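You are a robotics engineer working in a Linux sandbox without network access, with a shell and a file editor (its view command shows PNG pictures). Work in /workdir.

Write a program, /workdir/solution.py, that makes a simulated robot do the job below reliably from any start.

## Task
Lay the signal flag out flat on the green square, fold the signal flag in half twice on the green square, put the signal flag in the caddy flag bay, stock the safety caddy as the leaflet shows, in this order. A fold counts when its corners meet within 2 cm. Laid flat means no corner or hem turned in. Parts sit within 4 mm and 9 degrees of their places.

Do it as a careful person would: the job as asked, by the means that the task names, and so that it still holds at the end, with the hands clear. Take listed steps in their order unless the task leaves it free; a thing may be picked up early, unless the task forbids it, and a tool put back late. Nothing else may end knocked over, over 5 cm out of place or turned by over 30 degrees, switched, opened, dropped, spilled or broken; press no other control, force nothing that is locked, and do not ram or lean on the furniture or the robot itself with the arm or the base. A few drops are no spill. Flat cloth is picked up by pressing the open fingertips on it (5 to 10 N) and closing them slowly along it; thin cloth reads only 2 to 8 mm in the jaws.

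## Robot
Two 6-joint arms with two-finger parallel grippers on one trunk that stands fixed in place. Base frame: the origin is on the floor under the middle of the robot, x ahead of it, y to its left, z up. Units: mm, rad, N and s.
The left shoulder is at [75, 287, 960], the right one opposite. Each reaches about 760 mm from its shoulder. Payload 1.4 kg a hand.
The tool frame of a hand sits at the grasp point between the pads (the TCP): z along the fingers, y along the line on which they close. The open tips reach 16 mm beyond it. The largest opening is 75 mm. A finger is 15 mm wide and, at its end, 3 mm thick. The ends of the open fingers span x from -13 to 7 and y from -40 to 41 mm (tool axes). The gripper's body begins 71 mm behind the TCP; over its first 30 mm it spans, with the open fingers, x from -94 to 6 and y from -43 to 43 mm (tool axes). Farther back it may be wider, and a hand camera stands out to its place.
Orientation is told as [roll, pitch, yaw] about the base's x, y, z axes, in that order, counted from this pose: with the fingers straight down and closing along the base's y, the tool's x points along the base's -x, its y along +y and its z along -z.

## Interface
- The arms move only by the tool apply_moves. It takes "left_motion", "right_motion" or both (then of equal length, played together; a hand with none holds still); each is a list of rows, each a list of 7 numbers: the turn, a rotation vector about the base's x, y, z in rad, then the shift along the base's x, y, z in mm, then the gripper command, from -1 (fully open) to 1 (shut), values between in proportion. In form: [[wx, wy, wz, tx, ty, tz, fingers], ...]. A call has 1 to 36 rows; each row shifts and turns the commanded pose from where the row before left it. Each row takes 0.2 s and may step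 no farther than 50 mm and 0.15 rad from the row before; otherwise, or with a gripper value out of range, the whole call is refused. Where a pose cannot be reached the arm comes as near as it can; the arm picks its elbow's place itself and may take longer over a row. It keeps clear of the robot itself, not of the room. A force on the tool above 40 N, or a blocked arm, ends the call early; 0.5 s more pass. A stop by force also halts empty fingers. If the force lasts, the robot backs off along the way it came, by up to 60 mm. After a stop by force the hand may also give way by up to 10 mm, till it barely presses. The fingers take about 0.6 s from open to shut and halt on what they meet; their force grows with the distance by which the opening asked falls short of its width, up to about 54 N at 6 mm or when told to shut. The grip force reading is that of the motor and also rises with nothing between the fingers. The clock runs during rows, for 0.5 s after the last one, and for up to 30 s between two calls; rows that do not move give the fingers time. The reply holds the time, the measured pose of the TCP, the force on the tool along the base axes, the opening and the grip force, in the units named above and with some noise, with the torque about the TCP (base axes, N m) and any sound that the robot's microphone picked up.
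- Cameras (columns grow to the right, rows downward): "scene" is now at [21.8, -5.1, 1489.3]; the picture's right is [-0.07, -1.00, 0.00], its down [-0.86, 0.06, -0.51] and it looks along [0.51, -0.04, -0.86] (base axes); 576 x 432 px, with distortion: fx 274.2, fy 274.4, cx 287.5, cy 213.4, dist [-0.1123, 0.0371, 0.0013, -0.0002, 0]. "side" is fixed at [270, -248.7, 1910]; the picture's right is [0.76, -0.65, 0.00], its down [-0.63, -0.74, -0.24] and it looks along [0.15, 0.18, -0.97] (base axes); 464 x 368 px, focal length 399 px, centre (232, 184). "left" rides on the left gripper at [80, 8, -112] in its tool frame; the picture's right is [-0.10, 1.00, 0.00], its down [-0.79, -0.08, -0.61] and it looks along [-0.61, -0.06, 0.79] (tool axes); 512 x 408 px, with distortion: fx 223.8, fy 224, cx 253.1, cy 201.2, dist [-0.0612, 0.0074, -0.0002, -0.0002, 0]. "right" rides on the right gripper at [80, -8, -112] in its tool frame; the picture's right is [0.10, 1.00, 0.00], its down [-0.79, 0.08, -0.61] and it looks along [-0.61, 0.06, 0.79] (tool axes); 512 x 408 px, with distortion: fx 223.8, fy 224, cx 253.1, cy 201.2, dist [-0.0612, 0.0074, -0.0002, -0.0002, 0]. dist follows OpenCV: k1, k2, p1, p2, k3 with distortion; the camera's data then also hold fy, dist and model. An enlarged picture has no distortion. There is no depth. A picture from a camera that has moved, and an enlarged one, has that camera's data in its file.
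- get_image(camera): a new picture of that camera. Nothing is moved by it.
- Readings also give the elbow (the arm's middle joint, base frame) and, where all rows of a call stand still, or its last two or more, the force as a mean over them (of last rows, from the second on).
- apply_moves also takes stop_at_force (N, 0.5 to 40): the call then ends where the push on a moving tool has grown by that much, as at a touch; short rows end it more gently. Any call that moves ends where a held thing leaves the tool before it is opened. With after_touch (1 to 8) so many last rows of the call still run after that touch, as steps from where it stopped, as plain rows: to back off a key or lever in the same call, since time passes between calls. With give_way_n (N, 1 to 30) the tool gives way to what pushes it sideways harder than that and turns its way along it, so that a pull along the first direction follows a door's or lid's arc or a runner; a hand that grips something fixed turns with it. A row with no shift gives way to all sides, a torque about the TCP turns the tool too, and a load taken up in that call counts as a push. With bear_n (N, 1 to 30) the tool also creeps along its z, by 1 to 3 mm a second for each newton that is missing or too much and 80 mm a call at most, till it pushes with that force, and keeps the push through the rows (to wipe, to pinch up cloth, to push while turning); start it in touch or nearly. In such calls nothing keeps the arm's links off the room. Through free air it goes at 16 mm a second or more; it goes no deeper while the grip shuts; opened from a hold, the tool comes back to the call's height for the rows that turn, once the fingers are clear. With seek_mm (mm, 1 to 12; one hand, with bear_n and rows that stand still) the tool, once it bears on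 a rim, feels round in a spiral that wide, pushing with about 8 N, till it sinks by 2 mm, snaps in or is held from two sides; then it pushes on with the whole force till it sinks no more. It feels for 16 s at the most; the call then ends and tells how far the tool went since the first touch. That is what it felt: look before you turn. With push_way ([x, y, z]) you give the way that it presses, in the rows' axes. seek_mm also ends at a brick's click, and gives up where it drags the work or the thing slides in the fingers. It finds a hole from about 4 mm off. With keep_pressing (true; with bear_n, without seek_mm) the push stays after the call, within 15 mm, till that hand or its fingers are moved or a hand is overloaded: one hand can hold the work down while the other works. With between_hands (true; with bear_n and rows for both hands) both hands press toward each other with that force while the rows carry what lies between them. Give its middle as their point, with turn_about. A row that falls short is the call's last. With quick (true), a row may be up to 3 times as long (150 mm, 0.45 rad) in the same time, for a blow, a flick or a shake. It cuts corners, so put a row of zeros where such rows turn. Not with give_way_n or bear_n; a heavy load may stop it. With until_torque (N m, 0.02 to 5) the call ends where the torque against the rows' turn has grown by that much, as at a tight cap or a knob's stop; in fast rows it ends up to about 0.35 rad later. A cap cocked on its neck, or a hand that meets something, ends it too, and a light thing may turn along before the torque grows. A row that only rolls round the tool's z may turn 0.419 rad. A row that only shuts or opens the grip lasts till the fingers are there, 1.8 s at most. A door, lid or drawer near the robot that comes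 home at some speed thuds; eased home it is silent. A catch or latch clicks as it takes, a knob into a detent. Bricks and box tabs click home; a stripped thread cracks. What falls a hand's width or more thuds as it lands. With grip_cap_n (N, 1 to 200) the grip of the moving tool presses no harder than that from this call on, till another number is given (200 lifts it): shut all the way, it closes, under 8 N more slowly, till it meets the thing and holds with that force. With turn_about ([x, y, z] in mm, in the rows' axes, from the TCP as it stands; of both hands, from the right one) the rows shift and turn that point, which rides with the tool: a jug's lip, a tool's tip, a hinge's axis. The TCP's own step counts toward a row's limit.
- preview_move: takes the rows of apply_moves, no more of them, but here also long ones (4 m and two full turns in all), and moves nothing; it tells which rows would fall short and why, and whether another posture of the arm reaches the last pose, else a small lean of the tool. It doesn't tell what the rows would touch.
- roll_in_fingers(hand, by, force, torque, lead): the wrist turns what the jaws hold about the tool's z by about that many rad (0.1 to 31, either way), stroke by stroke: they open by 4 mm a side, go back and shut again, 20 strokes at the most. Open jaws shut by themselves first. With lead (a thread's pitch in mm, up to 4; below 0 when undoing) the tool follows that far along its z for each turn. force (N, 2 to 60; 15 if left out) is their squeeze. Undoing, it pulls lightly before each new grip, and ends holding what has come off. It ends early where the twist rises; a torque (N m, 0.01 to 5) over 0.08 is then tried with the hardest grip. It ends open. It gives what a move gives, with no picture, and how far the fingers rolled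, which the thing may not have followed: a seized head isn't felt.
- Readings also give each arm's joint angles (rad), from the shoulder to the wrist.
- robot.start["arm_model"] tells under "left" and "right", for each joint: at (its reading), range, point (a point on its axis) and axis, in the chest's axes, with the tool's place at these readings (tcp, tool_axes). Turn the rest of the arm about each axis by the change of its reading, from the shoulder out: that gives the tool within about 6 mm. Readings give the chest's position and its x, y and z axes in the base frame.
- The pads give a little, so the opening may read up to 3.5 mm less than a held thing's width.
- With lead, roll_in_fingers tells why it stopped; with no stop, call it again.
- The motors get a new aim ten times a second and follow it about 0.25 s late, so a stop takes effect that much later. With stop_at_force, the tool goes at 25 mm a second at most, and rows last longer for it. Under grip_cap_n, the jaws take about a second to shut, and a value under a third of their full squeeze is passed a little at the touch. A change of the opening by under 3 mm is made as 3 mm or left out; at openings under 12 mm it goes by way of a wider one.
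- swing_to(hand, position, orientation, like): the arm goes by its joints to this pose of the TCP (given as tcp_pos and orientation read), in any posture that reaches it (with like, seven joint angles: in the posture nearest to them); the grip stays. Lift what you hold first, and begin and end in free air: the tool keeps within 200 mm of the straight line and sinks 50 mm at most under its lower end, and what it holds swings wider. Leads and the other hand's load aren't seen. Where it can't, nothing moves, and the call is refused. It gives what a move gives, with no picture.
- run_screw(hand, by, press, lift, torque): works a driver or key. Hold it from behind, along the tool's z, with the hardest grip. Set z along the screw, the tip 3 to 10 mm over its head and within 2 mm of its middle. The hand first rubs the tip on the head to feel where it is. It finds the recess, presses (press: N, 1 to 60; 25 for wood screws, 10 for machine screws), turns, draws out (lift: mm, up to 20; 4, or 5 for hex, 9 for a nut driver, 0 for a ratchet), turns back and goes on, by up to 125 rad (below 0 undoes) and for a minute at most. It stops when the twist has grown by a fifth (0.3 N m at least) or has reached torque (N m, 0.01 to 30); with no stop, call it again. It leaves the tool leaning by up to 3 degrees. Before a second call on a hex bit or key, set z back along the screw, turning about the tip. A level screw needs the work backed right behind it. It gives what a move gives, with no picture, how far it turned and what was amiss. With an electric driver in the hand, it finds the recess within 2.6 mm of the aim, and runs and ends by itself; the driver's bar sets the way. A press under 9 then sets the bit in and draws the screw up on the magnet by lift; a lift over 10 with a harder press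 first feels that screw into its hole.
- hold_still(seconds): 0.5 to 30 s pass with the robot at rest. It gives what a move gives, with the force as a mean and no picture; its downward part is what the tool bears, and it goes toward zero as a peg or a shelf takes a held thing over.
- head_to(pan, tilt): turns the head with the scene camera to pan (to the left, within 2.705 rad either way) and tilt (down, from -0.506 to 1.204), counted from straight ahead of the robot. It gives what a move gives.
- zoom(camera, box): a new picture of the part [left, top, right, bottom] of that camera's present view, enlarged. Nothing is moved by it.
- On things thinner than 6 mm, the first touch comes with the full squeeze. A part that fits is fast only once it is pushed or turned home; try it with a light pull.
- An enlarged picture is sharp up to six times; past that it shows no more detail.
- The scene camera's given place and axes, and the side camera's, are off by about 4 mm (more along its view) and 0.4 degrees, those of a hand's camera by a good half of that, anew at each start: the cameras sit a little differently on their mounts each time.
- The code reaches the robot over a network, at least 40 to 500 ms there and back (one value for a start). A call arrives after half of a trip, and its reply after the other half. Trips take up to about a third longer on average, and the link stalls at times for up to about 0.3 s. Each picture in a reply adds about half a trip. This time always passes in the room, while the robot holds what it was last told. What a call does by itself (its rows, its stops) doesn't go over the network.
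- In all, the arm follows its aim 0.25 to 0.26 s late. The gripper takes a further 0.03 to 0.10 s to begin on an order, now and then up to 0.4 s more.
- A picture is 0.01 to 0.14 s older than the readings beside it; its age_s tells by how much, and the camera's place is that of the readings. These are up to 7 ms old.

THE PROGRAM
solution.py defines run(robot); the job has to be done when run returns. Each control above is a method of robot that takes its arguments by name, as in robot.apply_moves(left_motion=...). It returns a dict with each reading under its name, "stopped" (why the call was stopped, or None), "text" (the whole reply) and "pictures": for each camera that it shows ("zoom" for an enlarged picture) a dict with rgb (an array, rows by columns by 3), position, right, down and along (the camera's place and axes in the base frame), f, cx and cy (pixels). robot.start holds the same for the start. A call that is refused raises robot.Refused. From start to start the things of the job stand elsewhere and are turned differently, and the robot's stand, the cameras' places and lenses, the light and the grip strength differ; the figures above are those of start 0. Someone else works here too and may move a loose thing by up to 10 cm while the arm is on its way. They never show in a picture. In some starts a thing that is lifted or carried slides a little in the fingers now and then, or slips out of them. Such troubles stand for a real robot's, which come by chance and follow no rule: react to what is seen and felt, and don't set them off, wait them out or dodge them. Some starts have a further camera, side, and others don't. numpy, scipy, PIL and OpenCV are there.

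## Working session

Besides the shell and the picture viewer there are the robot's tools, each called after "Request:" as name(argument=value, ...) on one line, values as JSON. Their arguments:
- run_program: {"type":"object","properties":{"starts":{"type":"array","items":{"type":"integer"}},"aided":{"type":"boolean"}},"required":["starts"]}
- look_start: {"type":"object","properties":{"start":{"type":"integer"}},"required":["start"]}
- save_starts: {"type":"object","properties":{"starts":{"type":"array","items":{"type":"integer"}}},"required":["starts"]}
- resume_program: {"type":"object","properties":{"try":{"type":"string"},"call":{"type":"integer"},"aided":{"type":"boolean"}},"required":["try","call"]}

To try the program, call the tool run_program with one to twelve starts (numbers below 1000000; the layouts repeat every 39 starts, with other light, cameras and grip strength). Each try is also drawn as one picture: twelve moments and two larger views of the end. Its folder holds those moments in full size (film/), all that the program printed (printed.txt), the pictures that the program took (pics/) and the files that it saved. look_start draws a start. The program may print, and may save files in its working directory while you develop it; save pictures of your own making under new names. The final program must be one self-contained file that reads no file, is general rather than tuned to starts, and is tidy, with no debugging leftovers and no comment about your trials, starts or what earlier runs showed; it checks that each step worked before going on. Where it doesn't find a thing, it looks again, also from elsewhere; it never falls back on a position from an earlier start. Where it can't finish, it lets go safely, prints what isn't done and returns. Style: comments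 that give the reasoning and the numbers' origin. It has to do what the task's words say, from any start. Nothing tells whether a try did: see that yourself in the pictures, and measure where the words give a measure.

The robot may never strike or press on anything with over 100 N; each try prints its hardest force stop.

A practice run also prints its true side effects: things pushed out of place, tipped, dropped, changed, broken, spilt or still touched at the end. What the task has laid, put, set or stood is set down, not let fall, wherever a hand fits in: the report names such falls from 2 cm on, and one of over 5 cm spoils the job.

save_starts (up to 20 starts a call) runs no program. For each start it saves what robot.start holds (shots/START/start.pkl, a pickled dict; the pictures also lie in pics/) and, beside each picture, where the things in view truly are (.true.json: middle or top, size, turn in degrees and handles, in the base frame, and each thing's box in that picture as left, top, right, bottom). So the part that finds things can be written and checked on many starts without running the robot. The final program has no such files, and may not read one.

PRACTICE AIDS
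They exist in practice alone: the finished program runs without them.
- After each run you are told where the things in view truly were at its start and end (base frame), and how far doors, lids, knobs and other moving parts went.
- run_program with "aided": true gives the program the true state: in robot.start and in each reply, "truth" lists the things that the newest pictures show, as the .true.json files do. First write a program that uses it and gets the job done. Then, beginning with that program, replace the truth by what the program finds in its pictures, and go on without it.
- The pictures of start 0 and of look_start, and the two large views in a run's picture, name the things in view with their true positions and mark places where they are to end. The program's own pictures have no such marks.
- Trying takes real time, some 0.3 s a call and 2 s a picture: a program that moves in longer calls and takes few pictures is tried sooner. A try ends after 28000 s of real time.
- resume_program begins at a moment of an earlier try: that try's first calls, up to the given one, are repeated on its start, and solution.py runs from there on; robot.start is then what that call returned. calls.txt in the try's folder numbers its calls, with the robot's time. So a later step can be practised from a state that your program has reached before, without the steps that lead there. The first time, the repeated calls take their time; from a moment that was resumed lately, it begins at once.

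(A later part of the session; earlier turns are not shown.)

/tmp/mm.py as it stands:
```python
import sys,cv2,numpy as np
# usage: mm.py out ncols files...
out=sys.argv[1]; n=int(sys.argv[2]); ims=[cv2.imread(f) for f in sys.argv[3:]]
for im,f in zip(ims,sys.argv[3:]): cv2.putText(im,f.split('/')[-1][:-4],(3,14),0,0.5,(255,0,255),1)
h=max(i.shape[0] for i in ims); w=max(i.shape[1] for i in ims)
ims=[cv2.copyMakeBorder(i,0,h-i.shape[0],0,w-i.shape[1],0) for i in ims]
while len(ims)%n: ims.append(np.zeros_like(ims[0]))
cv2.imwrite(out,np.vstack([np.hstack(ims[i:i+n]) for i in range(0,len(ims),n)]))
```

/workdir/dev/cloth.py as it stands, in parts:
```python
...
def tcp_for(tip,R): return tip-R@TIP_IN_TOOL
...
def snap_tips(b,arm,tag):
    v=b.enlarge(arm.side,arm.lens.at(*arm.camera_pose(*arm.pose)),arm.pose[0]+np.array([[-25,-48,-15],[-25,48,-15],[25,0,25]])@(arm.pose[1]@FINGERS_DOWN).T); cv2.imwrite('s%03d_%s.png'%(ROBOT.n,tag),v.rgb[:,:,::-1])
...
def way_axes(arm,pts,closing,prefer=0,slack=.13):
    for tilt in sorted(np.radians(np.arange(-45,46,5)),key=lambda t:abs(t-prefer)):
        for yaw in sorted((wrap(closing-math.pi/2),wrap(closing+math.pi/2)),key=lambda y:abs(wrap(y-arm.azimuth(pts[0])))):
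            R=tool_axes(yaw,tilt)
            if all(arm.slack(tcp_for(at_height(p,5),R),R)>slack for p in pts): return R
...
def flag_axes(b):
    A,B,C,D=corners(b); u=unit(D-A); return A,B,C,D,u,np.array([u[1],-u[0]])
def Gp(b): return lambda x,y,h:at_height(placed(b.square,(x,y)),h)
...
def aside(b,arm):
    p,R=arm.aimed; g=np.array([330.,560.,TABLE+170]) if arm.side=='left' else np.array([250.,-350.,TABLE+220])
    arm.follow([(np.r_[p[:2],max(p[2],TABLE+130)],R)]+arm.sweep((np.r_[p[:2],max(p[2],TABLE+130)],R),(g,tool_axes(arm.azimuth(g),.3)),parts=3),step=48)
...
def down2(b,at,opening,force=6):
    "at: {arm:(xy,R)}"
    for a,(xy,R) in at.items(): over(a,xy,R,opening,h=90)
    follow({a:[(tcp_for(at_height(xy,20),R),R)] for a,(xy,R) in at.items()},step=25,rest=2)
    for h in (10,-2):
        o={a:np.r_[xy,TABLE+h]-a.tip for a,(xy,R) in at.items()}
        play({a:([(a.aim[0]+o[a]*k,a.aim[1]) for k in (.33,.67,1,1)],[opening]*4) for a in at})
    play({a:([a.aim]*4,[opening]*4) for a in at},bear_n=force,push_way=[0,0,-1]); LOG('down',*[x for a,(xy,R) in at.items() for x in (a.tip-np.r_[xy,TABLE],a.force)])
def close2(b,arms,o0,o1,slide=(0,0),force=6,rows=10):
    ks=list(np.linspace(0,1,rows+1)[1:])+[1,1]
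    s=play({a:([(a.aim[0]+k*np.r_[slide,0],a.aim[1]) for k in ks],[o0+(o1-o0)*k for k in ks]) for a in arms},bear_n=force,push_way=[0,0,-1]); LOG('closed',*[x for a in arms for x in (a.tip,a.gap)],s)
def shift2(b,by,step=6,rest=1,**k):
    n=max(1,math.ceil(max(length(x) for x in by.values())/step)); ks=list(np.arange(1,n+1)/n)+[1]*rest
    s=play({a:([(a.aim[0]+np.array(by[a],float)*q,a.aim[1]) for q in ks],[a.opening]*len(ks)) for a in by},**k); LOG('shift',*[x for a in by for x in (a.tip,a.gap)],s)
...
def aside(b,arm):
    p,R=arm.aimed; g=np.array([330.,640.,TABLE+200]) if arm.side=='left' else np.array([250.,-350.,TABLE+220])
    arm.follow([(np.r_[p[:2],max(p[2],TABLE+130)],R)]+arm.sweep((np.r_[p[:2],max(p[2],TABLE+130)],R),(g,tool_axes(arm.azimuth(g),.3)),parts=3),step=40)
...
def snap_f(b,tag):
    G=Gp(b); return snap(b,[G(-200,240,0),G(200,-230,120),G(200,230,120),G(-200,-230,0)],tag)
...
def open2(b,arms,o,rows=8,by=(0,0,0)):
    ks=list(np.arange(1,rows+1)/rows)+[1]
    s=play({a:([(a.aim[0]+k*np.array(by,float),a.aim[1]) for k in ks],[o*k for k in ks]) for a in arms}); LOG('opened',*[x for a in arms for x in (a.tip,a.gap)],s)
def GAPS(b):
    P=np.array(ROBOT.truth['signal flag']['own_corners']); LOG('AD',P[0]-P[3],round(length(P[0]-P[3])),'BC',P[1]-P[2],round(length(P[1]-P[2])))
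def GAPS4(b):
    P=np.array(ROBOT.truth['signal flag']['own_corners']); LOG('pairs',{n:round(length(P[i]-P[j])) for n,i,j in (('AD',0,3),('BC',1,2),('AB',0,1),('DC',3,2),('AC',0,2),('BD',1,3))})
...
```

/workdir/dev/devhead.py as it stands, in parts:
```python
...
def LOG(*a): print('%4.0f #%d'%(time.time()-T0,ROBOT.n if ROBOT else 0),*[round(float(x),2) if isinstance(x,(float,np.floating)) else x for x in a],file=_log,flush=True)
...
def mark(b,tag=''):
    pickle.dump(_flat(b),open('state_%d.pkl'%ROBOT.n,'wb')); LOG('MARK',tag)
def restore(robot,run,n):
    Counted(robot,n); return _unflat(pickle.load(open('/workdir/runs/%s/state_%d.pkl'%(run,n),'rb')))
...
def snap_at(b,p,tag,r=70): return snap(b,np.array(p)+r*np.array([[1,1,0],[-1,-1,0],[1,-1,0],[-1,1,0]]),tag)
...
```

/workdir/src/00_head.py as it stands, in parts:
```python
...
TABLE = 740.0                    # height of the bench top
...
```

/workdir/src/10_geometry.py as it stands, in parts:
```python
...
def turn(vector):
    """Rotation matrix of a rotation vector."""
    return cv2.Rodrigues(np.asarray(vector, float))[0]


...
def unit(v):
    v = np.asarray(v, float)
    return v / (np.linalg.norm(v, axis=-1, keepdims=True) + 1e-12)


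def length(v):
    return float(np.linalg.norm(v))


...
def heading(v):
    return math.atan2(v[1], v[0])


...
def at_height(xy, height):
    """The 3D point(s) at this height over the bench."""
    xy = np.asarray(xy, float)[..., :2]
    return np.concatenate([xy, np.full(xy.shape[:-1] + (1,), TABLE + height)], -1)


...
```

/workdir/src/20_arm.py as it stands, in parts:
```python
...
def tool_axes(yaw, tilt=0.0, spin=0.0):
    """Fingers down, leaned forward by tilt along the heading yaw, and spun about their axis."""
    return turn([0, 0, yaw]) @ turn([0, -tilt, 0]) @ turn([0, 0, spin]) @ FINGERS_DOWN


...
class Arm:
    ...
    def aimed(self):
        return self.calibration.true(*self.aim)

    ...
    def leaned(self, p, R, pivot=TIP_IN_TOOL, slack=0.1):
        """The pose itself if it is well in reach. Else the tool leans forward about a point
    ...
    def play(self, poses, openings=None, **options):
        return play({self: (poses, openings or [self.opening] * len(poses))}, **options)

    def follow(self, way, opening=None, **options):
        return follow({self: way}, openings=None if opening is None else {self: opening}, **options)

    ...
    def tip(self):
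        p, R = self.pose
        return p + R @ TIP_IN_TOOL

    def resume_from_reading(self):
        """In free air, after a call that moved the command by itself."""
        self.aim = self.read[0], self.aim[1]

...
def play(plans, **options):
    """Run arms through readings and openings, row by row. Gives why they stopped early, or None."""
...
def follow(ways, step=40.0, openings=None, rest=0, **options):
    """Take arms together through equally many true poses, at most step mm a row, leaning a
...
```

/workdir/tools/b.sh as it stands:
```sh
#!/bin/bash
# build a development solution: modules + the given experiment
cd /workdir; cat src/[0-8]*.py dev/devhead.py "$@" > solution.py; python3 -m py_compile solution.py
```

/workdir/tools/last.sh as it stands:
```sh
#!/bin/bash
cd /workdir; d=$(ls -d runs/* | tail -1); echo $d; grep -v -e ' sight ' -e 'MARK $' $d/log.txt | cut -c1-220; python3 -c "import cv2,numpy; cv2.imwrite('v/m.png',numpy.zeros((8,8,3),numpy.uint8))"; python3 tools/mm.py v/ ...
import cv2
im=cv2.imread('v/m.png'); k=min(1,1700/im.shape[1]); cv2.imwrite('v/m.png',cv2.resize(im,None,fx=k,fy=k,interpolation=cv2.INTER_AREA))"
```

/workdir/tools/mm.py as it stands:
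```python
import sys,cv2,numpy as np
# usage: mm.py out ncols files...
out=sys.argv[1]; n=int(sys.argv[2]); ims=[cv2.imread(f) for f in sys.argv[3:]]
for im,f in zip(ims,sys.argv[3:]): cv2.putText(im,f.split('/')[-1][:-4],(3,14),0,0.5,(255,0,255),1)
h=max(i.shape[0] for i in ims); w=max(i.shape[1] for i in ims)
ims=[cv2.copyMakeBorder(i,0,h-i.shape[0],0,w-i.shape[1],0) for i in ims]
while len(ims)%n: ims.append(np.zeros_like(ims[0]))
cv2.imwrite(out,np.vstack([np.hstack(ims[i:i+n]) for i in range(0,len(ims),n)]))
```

View /workdir/v/m.png

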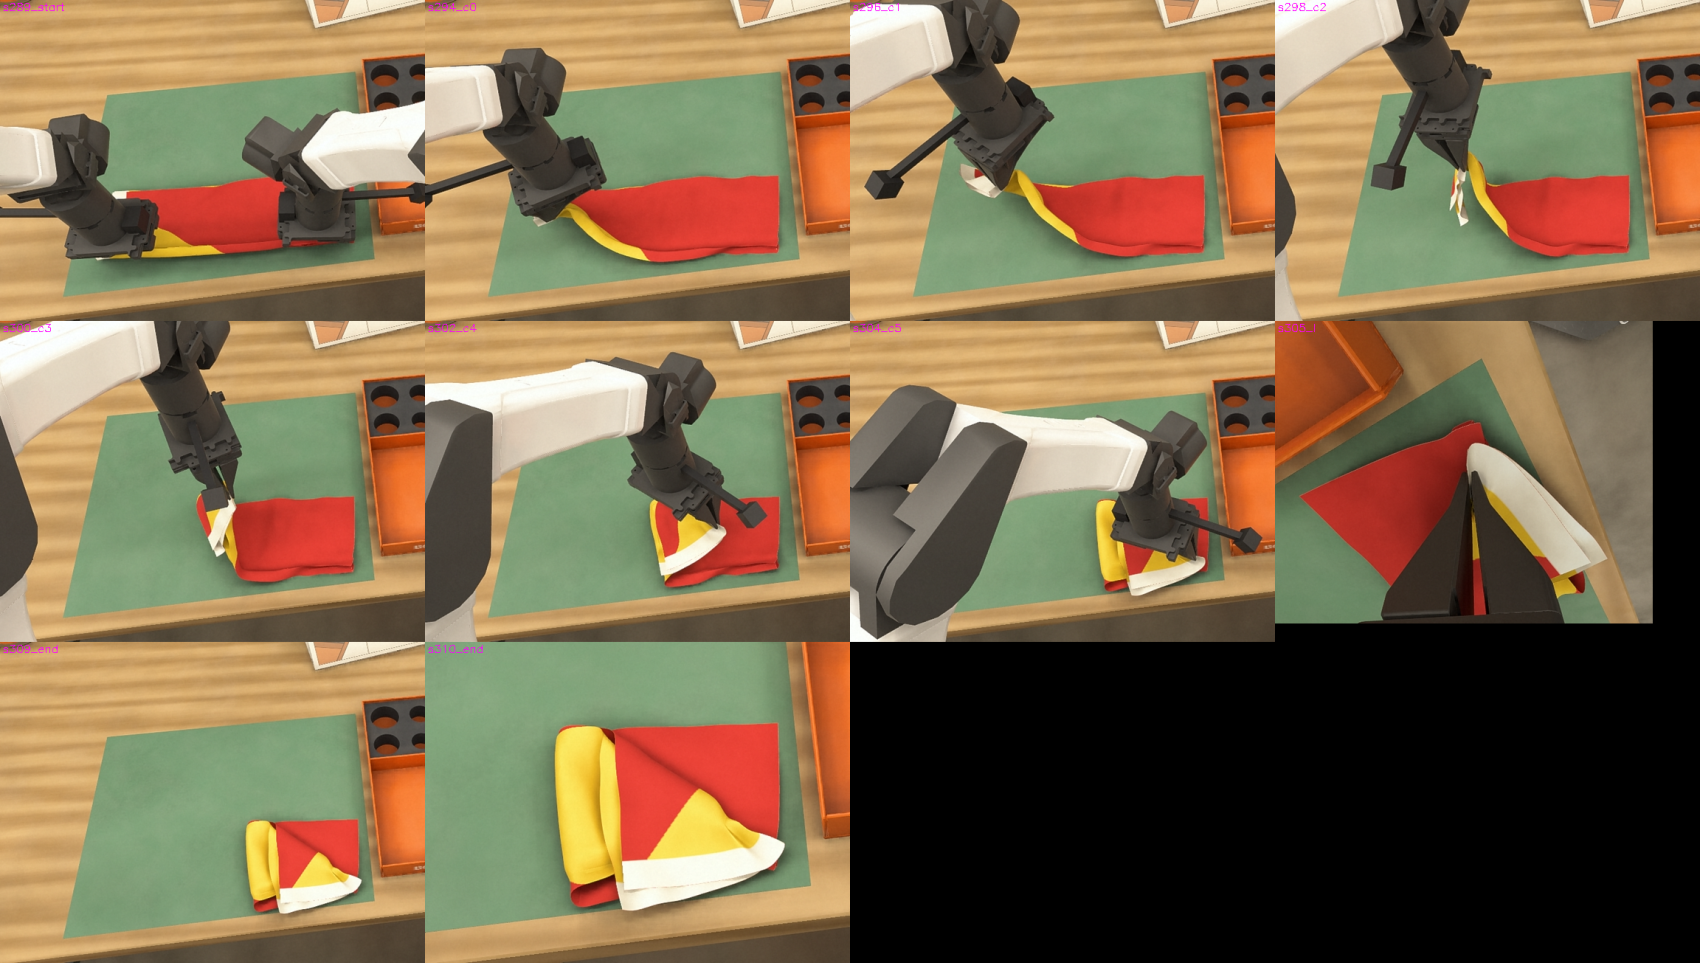

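```bash
cd /workdir; cat >> dev/cloth.py <<'E'
def AX(tilt,spin,yaw=0): return tool_axes(yaw,math.radians(tilt),math.radians(spin))
def goto2(b,ways,step=8,**k):
    "ways: {arm:[(tip,R)...]}"
    s=follow({a:[a.leaned(tcp_for(np.array(p),R),R,slack=.08) for p,R in ways[a]] for a in ways},step=step,**k); LOG('go',*[x for a in ways for x in (a.tip,a.gap)],s)
E
cat > dev/e73.py <<'E'
def run(robot):
    b=restore(robot,'075_start0',260); L,R=b.left,b.right; G=Gp(b); snap_f(b,'start')
    A,B,C,D,u,v=flag_axes(b); o=52; yaw=heading(u)
    pl=(A+D)/2+16*v; pr=(B+C)/2-16*v
    ax={L:AX(0,90,yaw),R:way_axes(R,[pr],heading(u))}
    down2(b,{L:(pl,ax[L]),R:(pr,ax[R])},o,7)
    for o1 in (36,19):
        close2(b,(L,R),L.opening,o1,rows=5,force=7); snap_tips(b,L,'l'); snap_tips(b,R,'r')
    play({a:([a.aim],[0]) for a in (L,R)}); LOG(L.gap,R.gap)
    shift2(b,{a:[0,0,22] for a in (L,R)},step=4)
    for a in (L,R): a.resume_from_reading()
    snap_f(b,'up'); mark(b,'up')
    if min(L.gap,R.gap)<.5: return
    s0={L:pl,R:pr}; T={L:45,R:30}
    P=lambda a,k,h,t:(at_height(s0[a]+u*k,h),turn(-math.radians(T[a]*t)*np.array([-u[1],u[0],0]))@ax[a])
    for j,pts in enumerate(([(0,80,0),(45,145,0)],[(30,130,.1),(0,100,.4)],[(-40,60,.8),(-80,25,1),(-95,10,1)])):
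        goto2(b,{a:[P(a,*q) for q in pts] for a in (L,R)}); snap_f(b,'c%d'%j); mark(b)
    s0=L.tip[:2]; e=R.tip[:2]
    open2(b,(R,),30); shift2(b,{R:[-30,0,60]},step=10); aside(b,R); snap_f(b,'one'); GAPS(b); mark(b,'one')
    P=lambda k,h,x,s:(at_height(s0+(e-s0)*k+[x,0],h),AX(45,s,yaw))
    for j,pts in enumerate(([(.04,35,3,75),(.13,75,10,55)],[(.3,120,20,28)],[(.5,145,25,0)],[(.7,120,20,-28)],[(.87,75,10,-58)],[(.96,38,3,-80),(1,18,0,-90)])):
        goto2(b,{L:[P(*q) for q in pts]},step=7); snap_f(b,'t%d'%j); mark(b)
    open2(b,(L,),30); shift2(b,{L:[-40,0,60]},step=10)
    aside(b,L); snap_f(b,'end'); snap_at(b,[420,120,TABLE],'end',r=110); GAPS4(b); mark(b,'e')
E
tools/b.sh dev/cloth.py dev/e73.py
```

```text
(no output)
```

Request:
resume_program(try="075_start0", call=260, aided=true)

```text
start 0: the program ran to its end; ended at 644 s after 43 calls; force stops 0; side effects: none; picture: runs/085_start0/film.png
truly, at the start (base frame, mm): signal flag middle [485.0, 176.0, 743.0], its own corners [[326.0, 320.0, 740.0], [334.0, 25.0, 740.0], [550.0, 239.0, 741.0], [629.0, 351.0, 740.0]], 74% lying open; green square top [485.0, 215.0, 740.0], turned -90.0 degrees; caddy flag bay top [437.0, -135.0, 744.0], turned -90.0 degrees; signal horn middle [485.0, -342.0, 804.0], turned 43.0 degrees; flashlight middle [572.0, -547.0, 797.0], turned 57.0 degrees; spare plug tube middle [487.0, -420.0, 790.0], turned -137.0 degrees; shear pin tube middle [365.0, -455.0, 775.0], turned -53.0 degrees; large bung middle [425.0, -474.0, 782.0], turned 18.0 degrees; medium bung middle [553.0, -440.0, 776.0], turned -125.0 degrees; small bung middle [420.0, -359.0, 770.0], turned -109.0 degrees; patch tub middle [360.0, -324.0, 778.0], turned -177.0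 degrees; safety caddy middle [500.0, -135.0, 760.0], turned -90.0 degrees
truly, at the end (base frame, mm): signal flag middle [412.0, 112.0, 751.0], its own corners [[458.0, 43.0, 759.0], [502.0, 33.0, 740.0], [494.0, 18.0, 748.0], [465.0, 70.0, 749.0]], 25% lying open; green square top [485.0, 215.0, 740.0], turned -90.0 degrees; caddy flag bay top [437.0, -135.0, 744.0], turned -90.0 degrees; signal horn middle [485.0, -342.0, 804.0], turned 43.0 degrees; flashlight middle [572.0, -547.0, 797.0], turned 57.0 degrees; spare plug tube middle [487.0, -420.0, 790.0], turned -137.0 degrees; shear pin tube middle [365.0, -455.0, 775.0], turned -53.0 degrees; large bung middle [425.0, -474.0, 782.0], turned 18.0 degrees; medium bung middle [553.0, -440.0, 776.0], turned -125.0 degrees; small bung middle [420.0, -359.0, 770.0], turned -109.0 degrees; patch tub middle [360.0, -324.0, 778.0], turned -177.0 degrees; safety caddy middle [500.0, -135.0, 760.0], turned -90.0 degrees
```

```bash
cd /workdir; tools/last.sh 5
```

```text
runs/085_start0
   1 #261 snap start [[325,398,740],[314,24,740],[605,7,740],[629,385,740]] 753.0 1.0
  14 #267 down [ 1.38  0.03 -5.25] [-1.33  0.43  6.28] [ 0.04 -0.46 -1.26] [-2.07 -1.83  6.03]
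  26 #268 closed [467.71 377.3  734.77] 35.4 [455.74  33.55 739.44] 34.9 None
  48 #271 closed [467.81 376.7  734.67] 17.6 [455.96  33.73 739.19] 17.8 None
  56 #274 1.8 1.8
  61 #275 shift [470.63 377.16 748.39] 1.8 [456.68  34.88 749.52] 1.8 None
  63 #276 snap up [[356,401,740],[337,23,740],[581,6,740],[608,384,740]] 767.0 0.85
  63 #276 MARK up
  77 #277 go [514.75 378.4  889.44] 1.8 [499.72  32.64 889.35] 1.8 None
  79 #278 snap c0 [[507,395,766],[510,22,761],[513,16,771],[524,388,768]] 907.0 0.11
  89 #279 go [465.79 378.71 839.57] 1.8 [453.06  32.41 842.18] 1.8 None
  91 #280 snap c1 [[486,387,740],[500,19,740],[492,10,741],[521,385,740]] 857.0 0.21
 113 #281 go [372.9  381.11 751.62] 1.8 [358.87  38.19 756.01] 1.8 None
 114 #282 snap c2 [[481,392,740],[488,20,746],[485,13,746],[507,388,740]] 770.0 0.44
 126 #283 opened [358.22  36.88 754.52] 29.9 None
 134 #284 shift [330.42  39.24 814.35] 29.9 None
 152 #286 snap one [[480,393,740],[488,22,742],[485,15,741],[506,389,740]] 770.0 0.46
 152 #286 AD [-26.   4.   0.] 26 BC [3. 7. 1.] 8
 152 #286 MARK one
 168 #287 go [384.61 335.61 819.96] 1.8 None
 170 #288 snap t0 [[450,393,750],[495,27,740],[492,20,741],[485,379,782]] 841.0 0.41
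 186 #289 go [390.49 276.99 864.33] 1.8 None
 188 #290 snap t1 [[408,328,789],[498,30,740],[495,22,742],[503,227,818]] 889.0 0.36
 202 #291 go [393.42 206.64 889.53] 1.8 None
 204 #292 snap t2 [[494,201,838],[500,33,740],[497,24,743],[488,144,825]] 915.0 0.28
 219 #293 go [380.77 140.61 861.8 ] 1.8 None
 220 #294 snap t3 [[480,119,813],[500,33,740],[497,24,743],[459,89,774]] 884.0 0.26
 238 #295 go [369.42  84.65 816.23] 1.8 None
 240 #296 snap t4 [[465,70,775],[501,33,740],[495,21,745],[451,75,749]] 835.0 0.25
 256 #297 go [358.05  39.21 759.82] 1.8 None
 258 #298 snap t5 [[460,46,764],[502,33,740],[494,18,748],[463,70,749]] 786.0 0.24
 271 #299 opened [358.93  37.9  760.32] 30.2 None
 278 #300 shift [319.12  35.32 818.14] 30.2 None
 282 #302 snap end [[458,43,759],[502,33,740],[494,18,748],[465,70,749]] 784.0 0.25
 282 #303 snap end [[458,43,759],[502,33,740],[494,18,748],[465,70,749]] 784.0 0.25
 282 #303 pairs {'AD': 30, 'BC': 19, 'AB': 49, 'DC': 60, 'AC': 45, 'BD': 53}
 282 #303 MARK e
```

View /workdir/v/m.png

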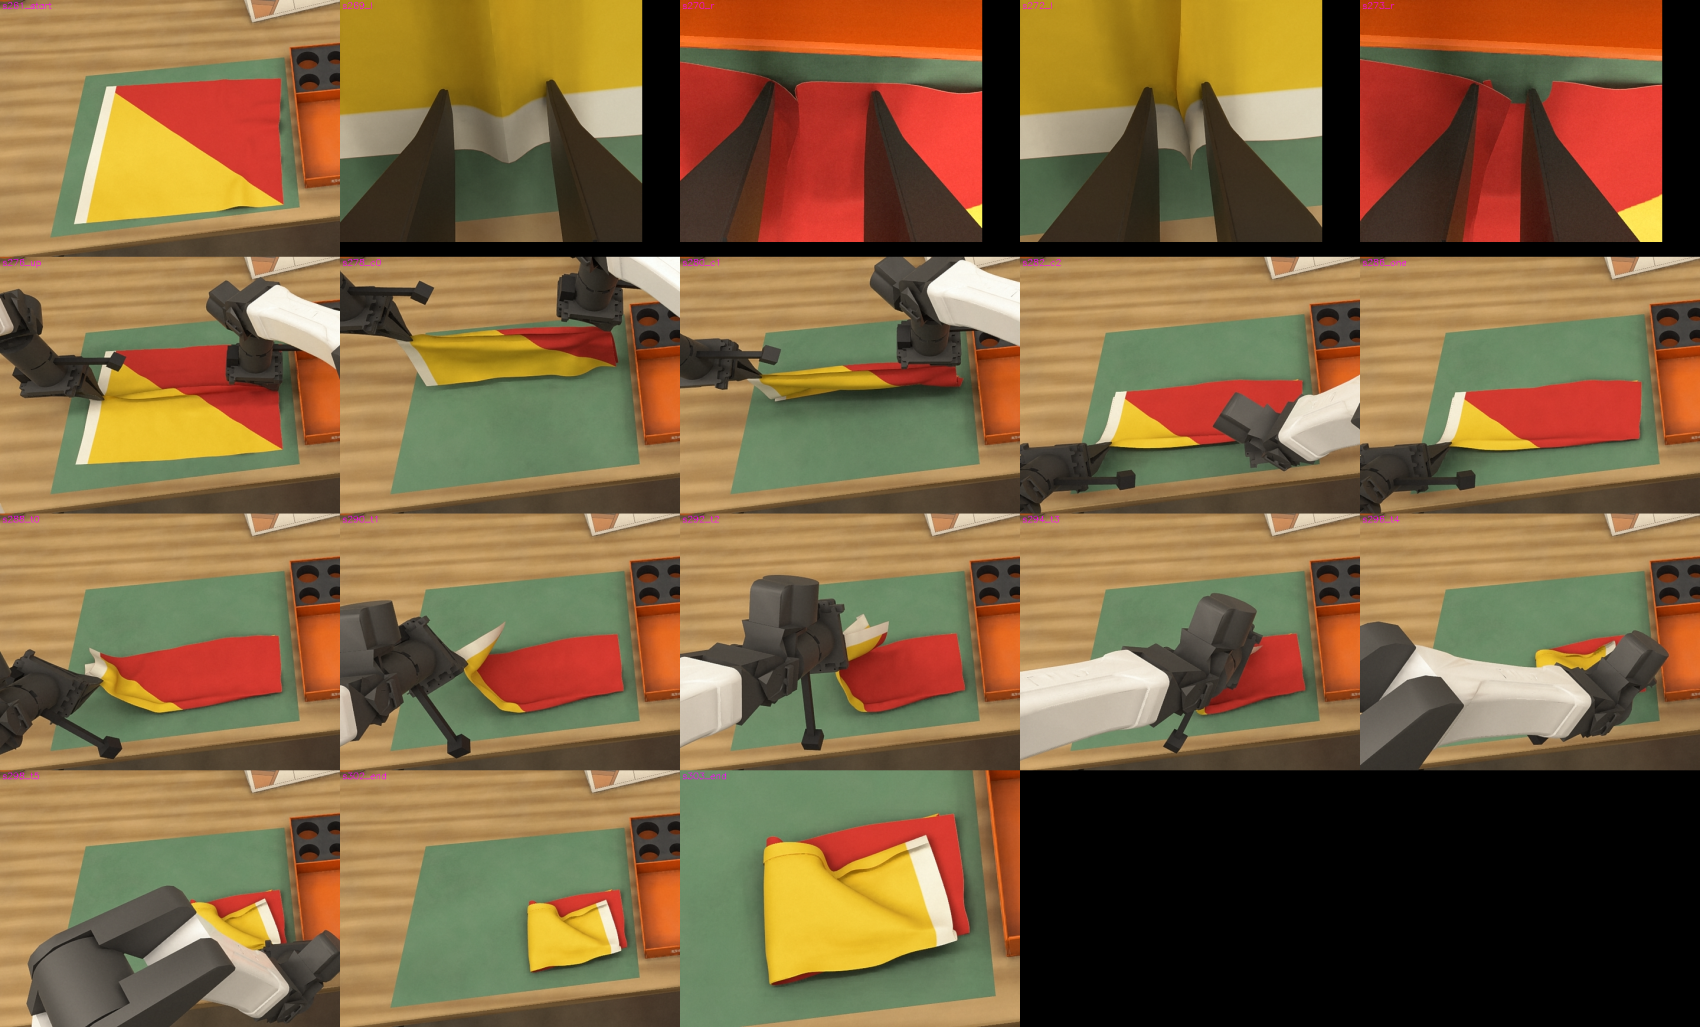

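```bash
cd /workdir; cat >> dev/cloth.py <<'E'
def fold_two(b,s0,e,yaw,path,tag='t'):
    L=b.left; d=e-s0; n=length(d); d=d/n; u=np.array([-d[1],d[0]])
    P=lambda y,h,x,s,t:(at_height(s0+d*(y if y>0 else n+y)+u*x,h),AX(t,s,yaw))
    for j,pts in enumerate(path):
        goto2(b,{L:[P(*q) for q in pts]},step=7); snap_f(b,tag+'%d'%j); mark(b)
    open2(b,(L,),30); shift2(b,{L:[-40,0,60]},step=10)
    aside(b,L); snap_at(b,[430,130,TABLE],'end',r=110); GAPS4(b); mark(b,'e')
E
cat > dev/e74.py <<'E'
def run(robot):
    b=restore(robot,'085_start0',276); L,R=b.left,b.right; G=Gp(b); snap_f(b,'start')
    pl,pr=L.tip[:2],R.tip[:2]; pl=np.array([467.8,376.7]); pr=np.array([456,33.7]); v=unit(pr-pl); u=np.array([-v[1],v[0]]); yaw=heading(u)
    ax={a:a.aimed[1] for a in (L,R)}
    s0={L:pl,R:pr}; T={L:45,R:30}
    P=lambda a,k,h,t:(at_height(s0[a]+u*k,h),turn(-math.radians(T[a]*t)*np.array([-u[1],u[0],0]))@ax[a])
    for j,pts in enumerate(([(0,80,0),(40,135,.3),(90,140,.7)],[(30,112,1)],[(-15,80,1)],[(-55,45,1),(-90,10,1)])):
        goto2(b,{a:[P(a,*q) for q in pts] for a in (L,R)}); snap_f(b,'c%d'%j); mark(b)
    s0=L.tip[:2]; e=R.tip[:2]
    open2(b,(R,),30); shift2(b,{R:[-30,0,60]},step=10); aside(b,R); snap_f(b,'one'); GAPS(b); mark(b,'one')
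    fold_two(b,s0,e,yaw,([(12,30,0,60,45),(45,55,3,20,48)],[(100,110,12,5,55)],[(170,175,22,0,60)],[(-110,115,15,0,60)],[(-55,62,6,-10,52)],[(-20,35,2,-55,46),(0,18,0,-90,45)]))
E
tools/b.sh dev/cloth.py dev/e74.py
```

```text
(no output)
```

Request:
resume_program(try="085_start0", call=276, aided=true)

```text
start 0: the program ran to its end; ended at 652 s after 29 calls; force stops 0; side effects: none; picture: runs/086_start0/film.png
truly, at the start (base frame, mm): signal flag middle [485.0, 176.0, 743.0], its own corners [[326.0, 320.0, 740.0], [334.0, 25.0, 740.0], [550.0, 239.0, 741.0], [629.0, 351.0, 740.0]], 74% lying open; green square top [485.0, 215.0, 740.0], turned -90.0 degrees; caddy flag bay top [437.0, -135.0, 744.0], turned -90.0 degrees; signal horn middle [485.0, -342.0, 804.0], turned 43.0 degrees; flashlight middle [572.0, -547.0, 797.0], turned 57.0 degrees; spare plug tube middle [487.0, -420.0, 790.0], turned -137.0 degrees; shear pin tube middle [365.0, -455.0, 775.0], turned -53.0 degrees; large bung middle [425.0, -474.0, 782.0], turned 18.0 degrees; medium bung middle [553.0, -440.0, 776.0], turned -125.0 degrees; small bung middle [420.0, -359.0, 770.0], turned -109.0 degrees; patch tub middle [360.0, -324.0, 778.0], turned -177.0 degrees; safety caddy middle [500.0, -135.0, 760.0], turned -90.0 degrees
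truly, at the end (base frame, mm): signal flag middle [416.0, 106.0, 748.0], its own corners [[492.0, 20.0, 750.0], [506.0, 27.0, 740.0], [497.0, 17.0, 741.0], [379.0, 105.0, 743.0]], 25% lying open; green square top [485.0, 215.0, 740.0], turned -90.0 degrees; caddy flag bay top [437.0, -135.0, 744.0], turned -90.0 degrees; signal horn middle [485.0, -342.0, 804.0], turned 43.0 degrees; flashlight middle [572.0, -547.0, 797.0], turned 57.0 degrees; spare plug tube middle [487.0, -420.0, 790.0], turned -137.0 degrees; shear pin tube middle [365.0, -455.0, 775.0], turned -53.0 degrees; large bung middle [425.0, -474.0, 782.0], turned 18.0 degrees; medium bung middle [553.0, -440.0, 776.0], turned -125.0 degrees; small bung middle [420.0, -359.0, 770.0], turned -109.0 degrees; patch tub middle [360.0, -324.0, 778.0], turned -177.0 degrees; safety caddy middle [500.0, -135.0, 760.0], turned -90.0 degrees
```

```bash
cd /workdir; tools/last.sh 5
```

```text
runs/086_start0
  66 #277 snap start [[356,401,740],[337,23,740],[581,6,740],[608,384,740]] 767.0 0.85
  83 #278 go [552.1  373.92 877.21] 1.8 [539.8   30.23 879.59] 1.8 None
  84 #279 snap c0 [[553,391,754],[547,17,749],[546,14,758],[578,387,760]] 895.0 0.1
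  93 #280 go [495.25 376.9  851.07] 1.8 [484.01  31.73 852.73] 1.8 None
  95 #281 snap c1 [[514,384,740],[527,17,740],[538,10,744],[543,386,740]] 868.0 0.19
 104 #282 go [449.98 376.89 819.2 ] 1.8 [437.94  33.02 820.88] 1.8 None
 105 #283 snap c2 [[514,387,740],[521,14,740],[529,10,740],[541,385,741]] 837.0 0.32
 121 #284 go [375.71 379.58 751.05] 1.8 [364.67  36.61 755.91] 1.8 None
 122 #285 snap c3 [[515,391,740],[495,15,740],[489,11,741],[509,388,741]] 770.0 0.47
 132 #286 opened [364.69  35.85 754.61] 30.1 None
 140 #287 shift [336.8   38.17 812.94] 30.1 None
 158 #289 snap one [[515,391,740],[493,15,740],[487,12,741],[510,388,741]] 770.0 0.48
 158 #289 AD [ 5.  3. -1.] 6 BC [ 6.  3. -1.] 7
 158 #289 MARK one
 183 #290 go [381.06 332.76 799.67] 1.8 None
 185 #291 snap t0 [[497,390,763],[498,20,740],[493,16,741],[487,383,768]] 826.0 0.43
 201 #292 go [385.94 276.82 853.36] 1.8 None
 203 #293 snap t1 [[465,362,815],[501,23,740],[496,18,741],[467,234,775]] 878.0 0.37
 220 #294 go [393.47 206.62 917.73] 1.8 None
 222 #295 snap t2 [[415,265,843],[504,26,740],[499,21,741],[387,140,835]] 941.0 0.28
 239 #296 go [380.17 146.6  854.17] 1.8 None
 240 #297 snap t3 [[508,163,833],[504,28,740],[499,23,741],[394,108,761]] 879.0 0.28
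 254 #298 go [374.59  90.45 808.52] 1.8 None
 257 #299 snap t4 [[502,71,774],[504,28,740],[498,22,741],[386,108,741]] 832.0 0.26
 289 #300 go [366.06  32.86 761.23] 1.8 None
 290 #301 snap t5 [[493,18,749],[506,27,740],[497,17,741],[379,105,743]] 780.0 0.24
 301 #302 opened [365.89  34.78 760.74] 30.4 None
 308 #303 shift [324.3   32.39 819.23] 30.4 None
 312 #305 snap end [[492,20,750],[506,27,740],[497,17,741],[379,105,743]] 779.0 0.25
 312 #305 pairs {'AD': 142, 'BC': 13, 'AB': 19, 'DC': 147, 'AC': 11, 'BD': 149}
 312 #305 MARK e
```

View /workdir/v/m.png

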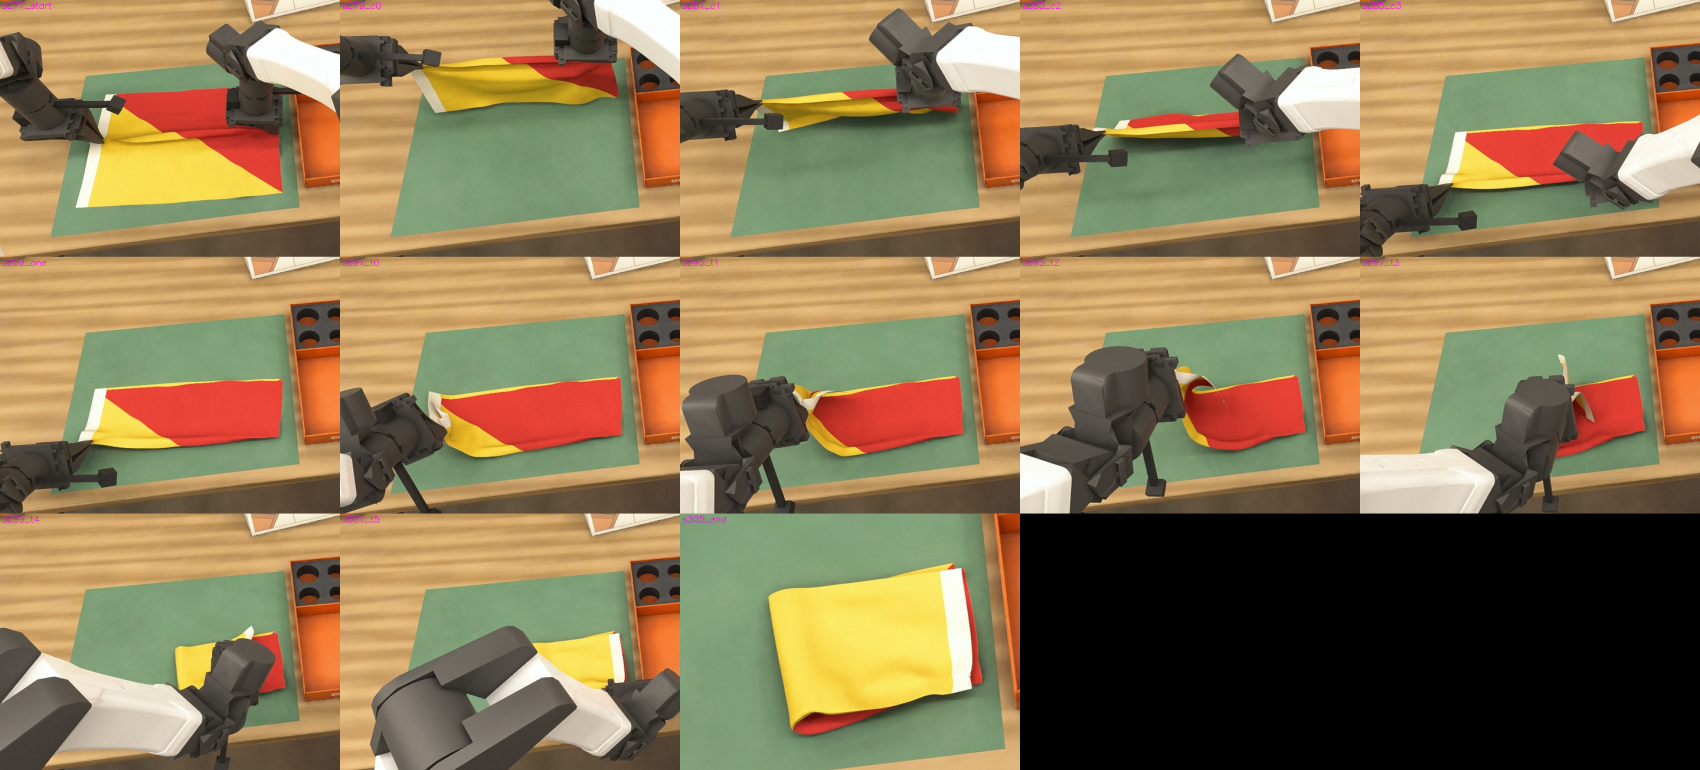

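```bash
cd /workdir; cat > dev/e75.py <<'E'
def run(robot):
    b=restore(robot,'086_start0',289); L,R=b.left,b.right; G=Gp(b)
    s0=L.tip[:2]; e=np.array([364.7,36.6]); v=unit(e-s0); yaw=heading(np.array([-v[1],v[0]]))
    fold_two(b,s0,e,yaw,([(12,28,0,65,45),(45,50,0,30,47)],[(90,55,0,-10,48)],[(140,48,0,-50,48)],[(-140,35,0,-80,48)],[(-70,28,0,-90,47)],[(0,18,0,-90,45)]))
E
tools/b.sh dev/cloth.py dev/e75.py
```

```text
(no output)
```

Request:
resume_program(try="086_start0", call=289, aided=true)

```text
start 0: the program ran to its end; ended at 648 s after 16 calls; force stops 0; side effects: none; picture: runs/087_start0/film.png
truly, at the start (base frame, mm): signal flag middle [485.0, 176.0, 743.0], its own corners [[326.0, 320.0, 740.0], [334.0, 25.0, 740.0], [550.0, 239.0, 741.0], [629.0, 351.0, 740.0]], 74% lying open; green square top [485.0, 215.0, 740.0], turned -90.0 degrees; caddy flag bay top [437.0, -135.0, 744.0], turned -90.0 degrees; signal horn middle [485.0, -342.0, 804.0], turned 43.0 degrees; flashlight middle [572.0, -547.0, 797.0], turned 57.0 degrees; spare plug tube middle [487.0, -420.0, 790.0], turned -137.0 degrees; shear pin tube middle [365.0, -455.0, 775.0], turned -53.0 degrees; large bung middle [425.0, -474.0, 782.0], turned 18.0 degrees; medium bung middle [553.0, -440.0, 776.0], turned -125.0 degrees; small bung middle [420.0, -359.0, 770.0], turned -109.0 degrees; patch tub middle [360.0, -324.0, 778.0], turned -177.0 degrees; safety caddy middle [500.0, -135.0, 760.0], turned -90.0 degrees
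truly, at the end (base frame, mm): signal flag middle [419.0, 106.0, 749.0], its own corners [[483.0, 82.0, 748.0], [502.0, 18.0, 740.0], [488.0, 5.0, 740.0], [445.0, 121.0, 743.0]], 25% lying open; green square top [485.0, 215.0, 740.0], turned -90.0 degrees; caddy flag bay top [437.0, -135.0, 744.0], turned -90.0 degrees; signal horn middle [485.0, -342.0, 804.0], turned 43.0 degrees; flashlight middle [572.0, -547.0, 797.0], turned 57.0 degrees; spare plug tube middle [487.0, -420.0, 790.0], turned -137.0 degrees; shear pin tube middle [365.0, -455.0, 775.0], turned -53.0 degrees; large bung middle [425.0, -474.0, 782.0], turned 18.0 degrees; medium bung middle [553.0, -440.0, 776.0], turned -125.0 degrees; small bung middle [420.0, -359.0, 770.0], turned -109.0 degrees; patch tub middle [360.0, -324.0, 778.0], turned -177.0 degrees; safety caddy middle [500.0, -135.0, 760.0], turned -90.0 degrees
```

```bash
cd /workdir; tools/last.sh 7; cp v/m.png v/m1.png; cat > dev/e76.py <<'E'
def run(robot):
    b=restore(robot,'086_start0',289); L,R=b.left,b.right; G=Gp(b)
    s0=L.tip[:2]; e=np.array([364.7,36.6]); v=unit(e-s0); yaw=heading(np.array([-v[1],v[0]]))
    fold_two(b,s0,e,yaw,([(15,35,5,90,40),(50,70,18,90,35)],[(110,105,30,90,35)],[(170,115,30,85,38)],[(-110,85,20,70,42)],[(-60,60,10,25,48)],[(-25,40,3,-35,48),(0,18,0,-90,45)]))
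E
tools/b.sh dev/cloth.py dev/e76.py
```

```text
runs/087_start0
 110 #290 go [377.94 333.65 795.15] 1.8 None
 112 #291 snap t0 [[492,391,762],[500,19,740],[495,15,741],[481,384,766]] 820.0 0.44
 128 #292 go [371.11 287.78 795.18] 1.8 None
 130 #293 snap t1 [[499,274,760],[501,20,740],[496,16,741],[483,268,742]] 821.0 0.39
 146 #294 go [368.61 238.47 789.06] 1.8 None
 148 #295 snap t2 [[493,229,748],[502,21,740],[496,17,741],[484,234,741]] 811.0 0.36
 160 #296 go [369.23 174.8  777.04] 1.8 None
 162 #297 snap t3 [[493,166,748],[502,21,740],[495,16,741],[483,213,742]] 794.0 0.33
 177 #298 go [369.03 103.91 772.55] 1.8 None
 179 #299 snap t4 [[494,121,749],[502,20,740],[493,13,741],[466,167,741]] 787.0 0.29
 193 #300 go [368.04  32.47 762.51] 1.8 None
 195 #301 snap t5 [[482,83,751],[502,18,740],[489,6,741],[444,120,742]] 785.0 0.24
 206 #302 opened [366.36  34.04 761.44] 30.1 None
 209 #303 shift [324.76  32.62 818.45] 30.1 None
 213 #305 snap end [[483,82,748],[502,18,740],[488,5,740],[445,121,743]] 780.0 0.25
 213 #305 pairs {'AD': 55, 'BC': 19, 'AB': 67, 'DC': 124, 'AC': 78, 'BD': 118}
 213 #305 MARK e
```

Request:
resume_program(try="086_start0", call=289, aided=true)

```text
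start 0: the program ran to its end; ended at 652 s after 16 calls; force stops 0; side effects: none; picture: runs/088_start0/film.png
truly, at the start (base frame, mm): signal flag middle [485.0, 176.0, 743.0], its own corners [[326.0, 320.0, 740.0], [334.0, 25.0, 740.0], [550.0, 239.0, 741.0], [629.0, 351.0, 740.0]], 74% lying open; green square top [485.0, 215.0, 740.0], turned -90.0 degrees; caddy flag bay top [437.0, -135.0, 744.0], turned -90.0 degrees; signal horn middle [485.0, -342.0, 804.0], turned 43.0 degrees; flashlight middle [572.0, -547.0, 797.0], turned 57.0 degrees; spare plug tube middle [487.0, -420.0, 790.0], turned -137.0 degrees; shear pin tube middle [365.0, -455.0, 775.0], turned -53.0 degrees; large bung middle [425.0, -474.0, 782.0], turned 18.0 degrees; medium bung middle [553.0, -440.0, 776.0], turned -125.0 degrees; small bung middle [420.0, -359.0, 770.0], turned -109.0 degrees; patch tub middle [360.0, -324.0, 778.0], turned -177.0 degrees; safety caddy middle [500.0, -135.0, 760.0], turned -90.0 degrees
truly, at the end (base frame, mm): signal flag middle [418.0, 103.0, 751.0], its own corners [[490.0, 45.0, 750.0], [504.0, 18.0, 740.0], [495.0, 7.0, 741.0], [485.0, 56.0, 744.0]], 25% lying open; green square top [485.0, 215.0, 740.0], turned -90.0 degrees; caddy flag bay top [437.0, -135.0, 744.0], turned -90.0 degrees; signal horn middle [485.0, -342.0, 804.0], turned 43.0 degrees; flashlight middle [572.0, -547.0, 797.0], turned 57.0 degrees; spare plug tube middle [487.0, -420.0, 790.0], turned -137.0 degrees; shear pin tube middle [365.0, -455.0, 775.0], turned -53.0 degrees; large bung middle [425.0, -474.0, 782.0], turned 18.0 degrees; medium bung middle [553.0, -440.0, 776.0], turned -125.0 degrees; small bung middle [420.0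, -359.0, 770.0], turned -109.0 degrees; patch tub middle [360.0, -324.0, 778.0], turned -177.0 degrees; safety caddy middle [500.0, -135.0, 760.0], turned -90.0 degrees
```

```bash
cd /workdir; tools/last.sh 7; cp v/m.png v/m2.png; cat > tools/two.py <<'E'
import cv2,numpy as np,glob,sys
rows=[]
for d in sorted(glob.glob('runs/*'))[-int(sys.argv[1]):]:
    ims=[]
    for f in sorted(glob.glob(d+'/s[0-9]*.png')):
        im=cv2.imread(f); im=im[130:420,120:540] if '_t' in f else im[20:410,:]
        ims.append(cv2.resize(im,(290,200),interpolation=cv2.INTER_AREA))
    rows.append(np.hstack(ims))
w=max(r.shape[1] for r in rows)
cv2.imwrite('v/m.png',np.vstack([np.pad(r,((0,4),(0,w-r.shape[1]),(0,0))) for r in rows]))
E
python3 tools/two.py 2
```

```text
runs/088_start0
  16 #290 go [394.18 328.1  813.37] 1.8 None
  17 #291 snap t0 [[507,383,778],[495,16,740],[490,13,741],[511,363,793]] 831.0 0.43
  29 #292 go [403.61 267.62 847.9 ] 1.8 None
  30 #293 snap t1 [[461,316,780],[496,17,740],[491,13,741],[512,277,781]] 864.0 0.35
  40 #294 go [397.32 208.35 855.28] 1.8 None
  42 #295 snap t2 [[461,253,771],[499,18,740],[494,14,741],[489,196,770]] 872.0 0.29
  54 #296 go [385.11 145.87 825.85] 1.8 None
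  56 #297 snap t3 [[468,204,775],[499,19,740],[494,13,741],[491,150,765]] 846.0 0.27
  70 #298 go [373.71  96.57 800.85] 1.8 None
  71 #299 snap t4 [[497,78,760],[500,19,740],[493,12,741],[487,79,760]] 825.0 0.25
 105 #300 go [364.55  34.41 760.67] 1.8 None
 107 #301 snap t5 [[492,47,751],[504,18,740],[495,7,741],[484,56,745]] 789.0 0.24
 120 #302 opened [365.19  33.99 761.06] 30.2 None
 129 #303 shift [323.28  32.41 818.45] 30.2 None
 134 #305 snap end [[490,45,750],[504,18,740],[495,7,741],[485,56,744]] 788.0 0.25
 134 #305 pairs {'AD': 13, 'BC': 14, 'AB': 32, 'DC': 50, 'AC': 39, 'BD': 43}
 134 #305 MARK e
```

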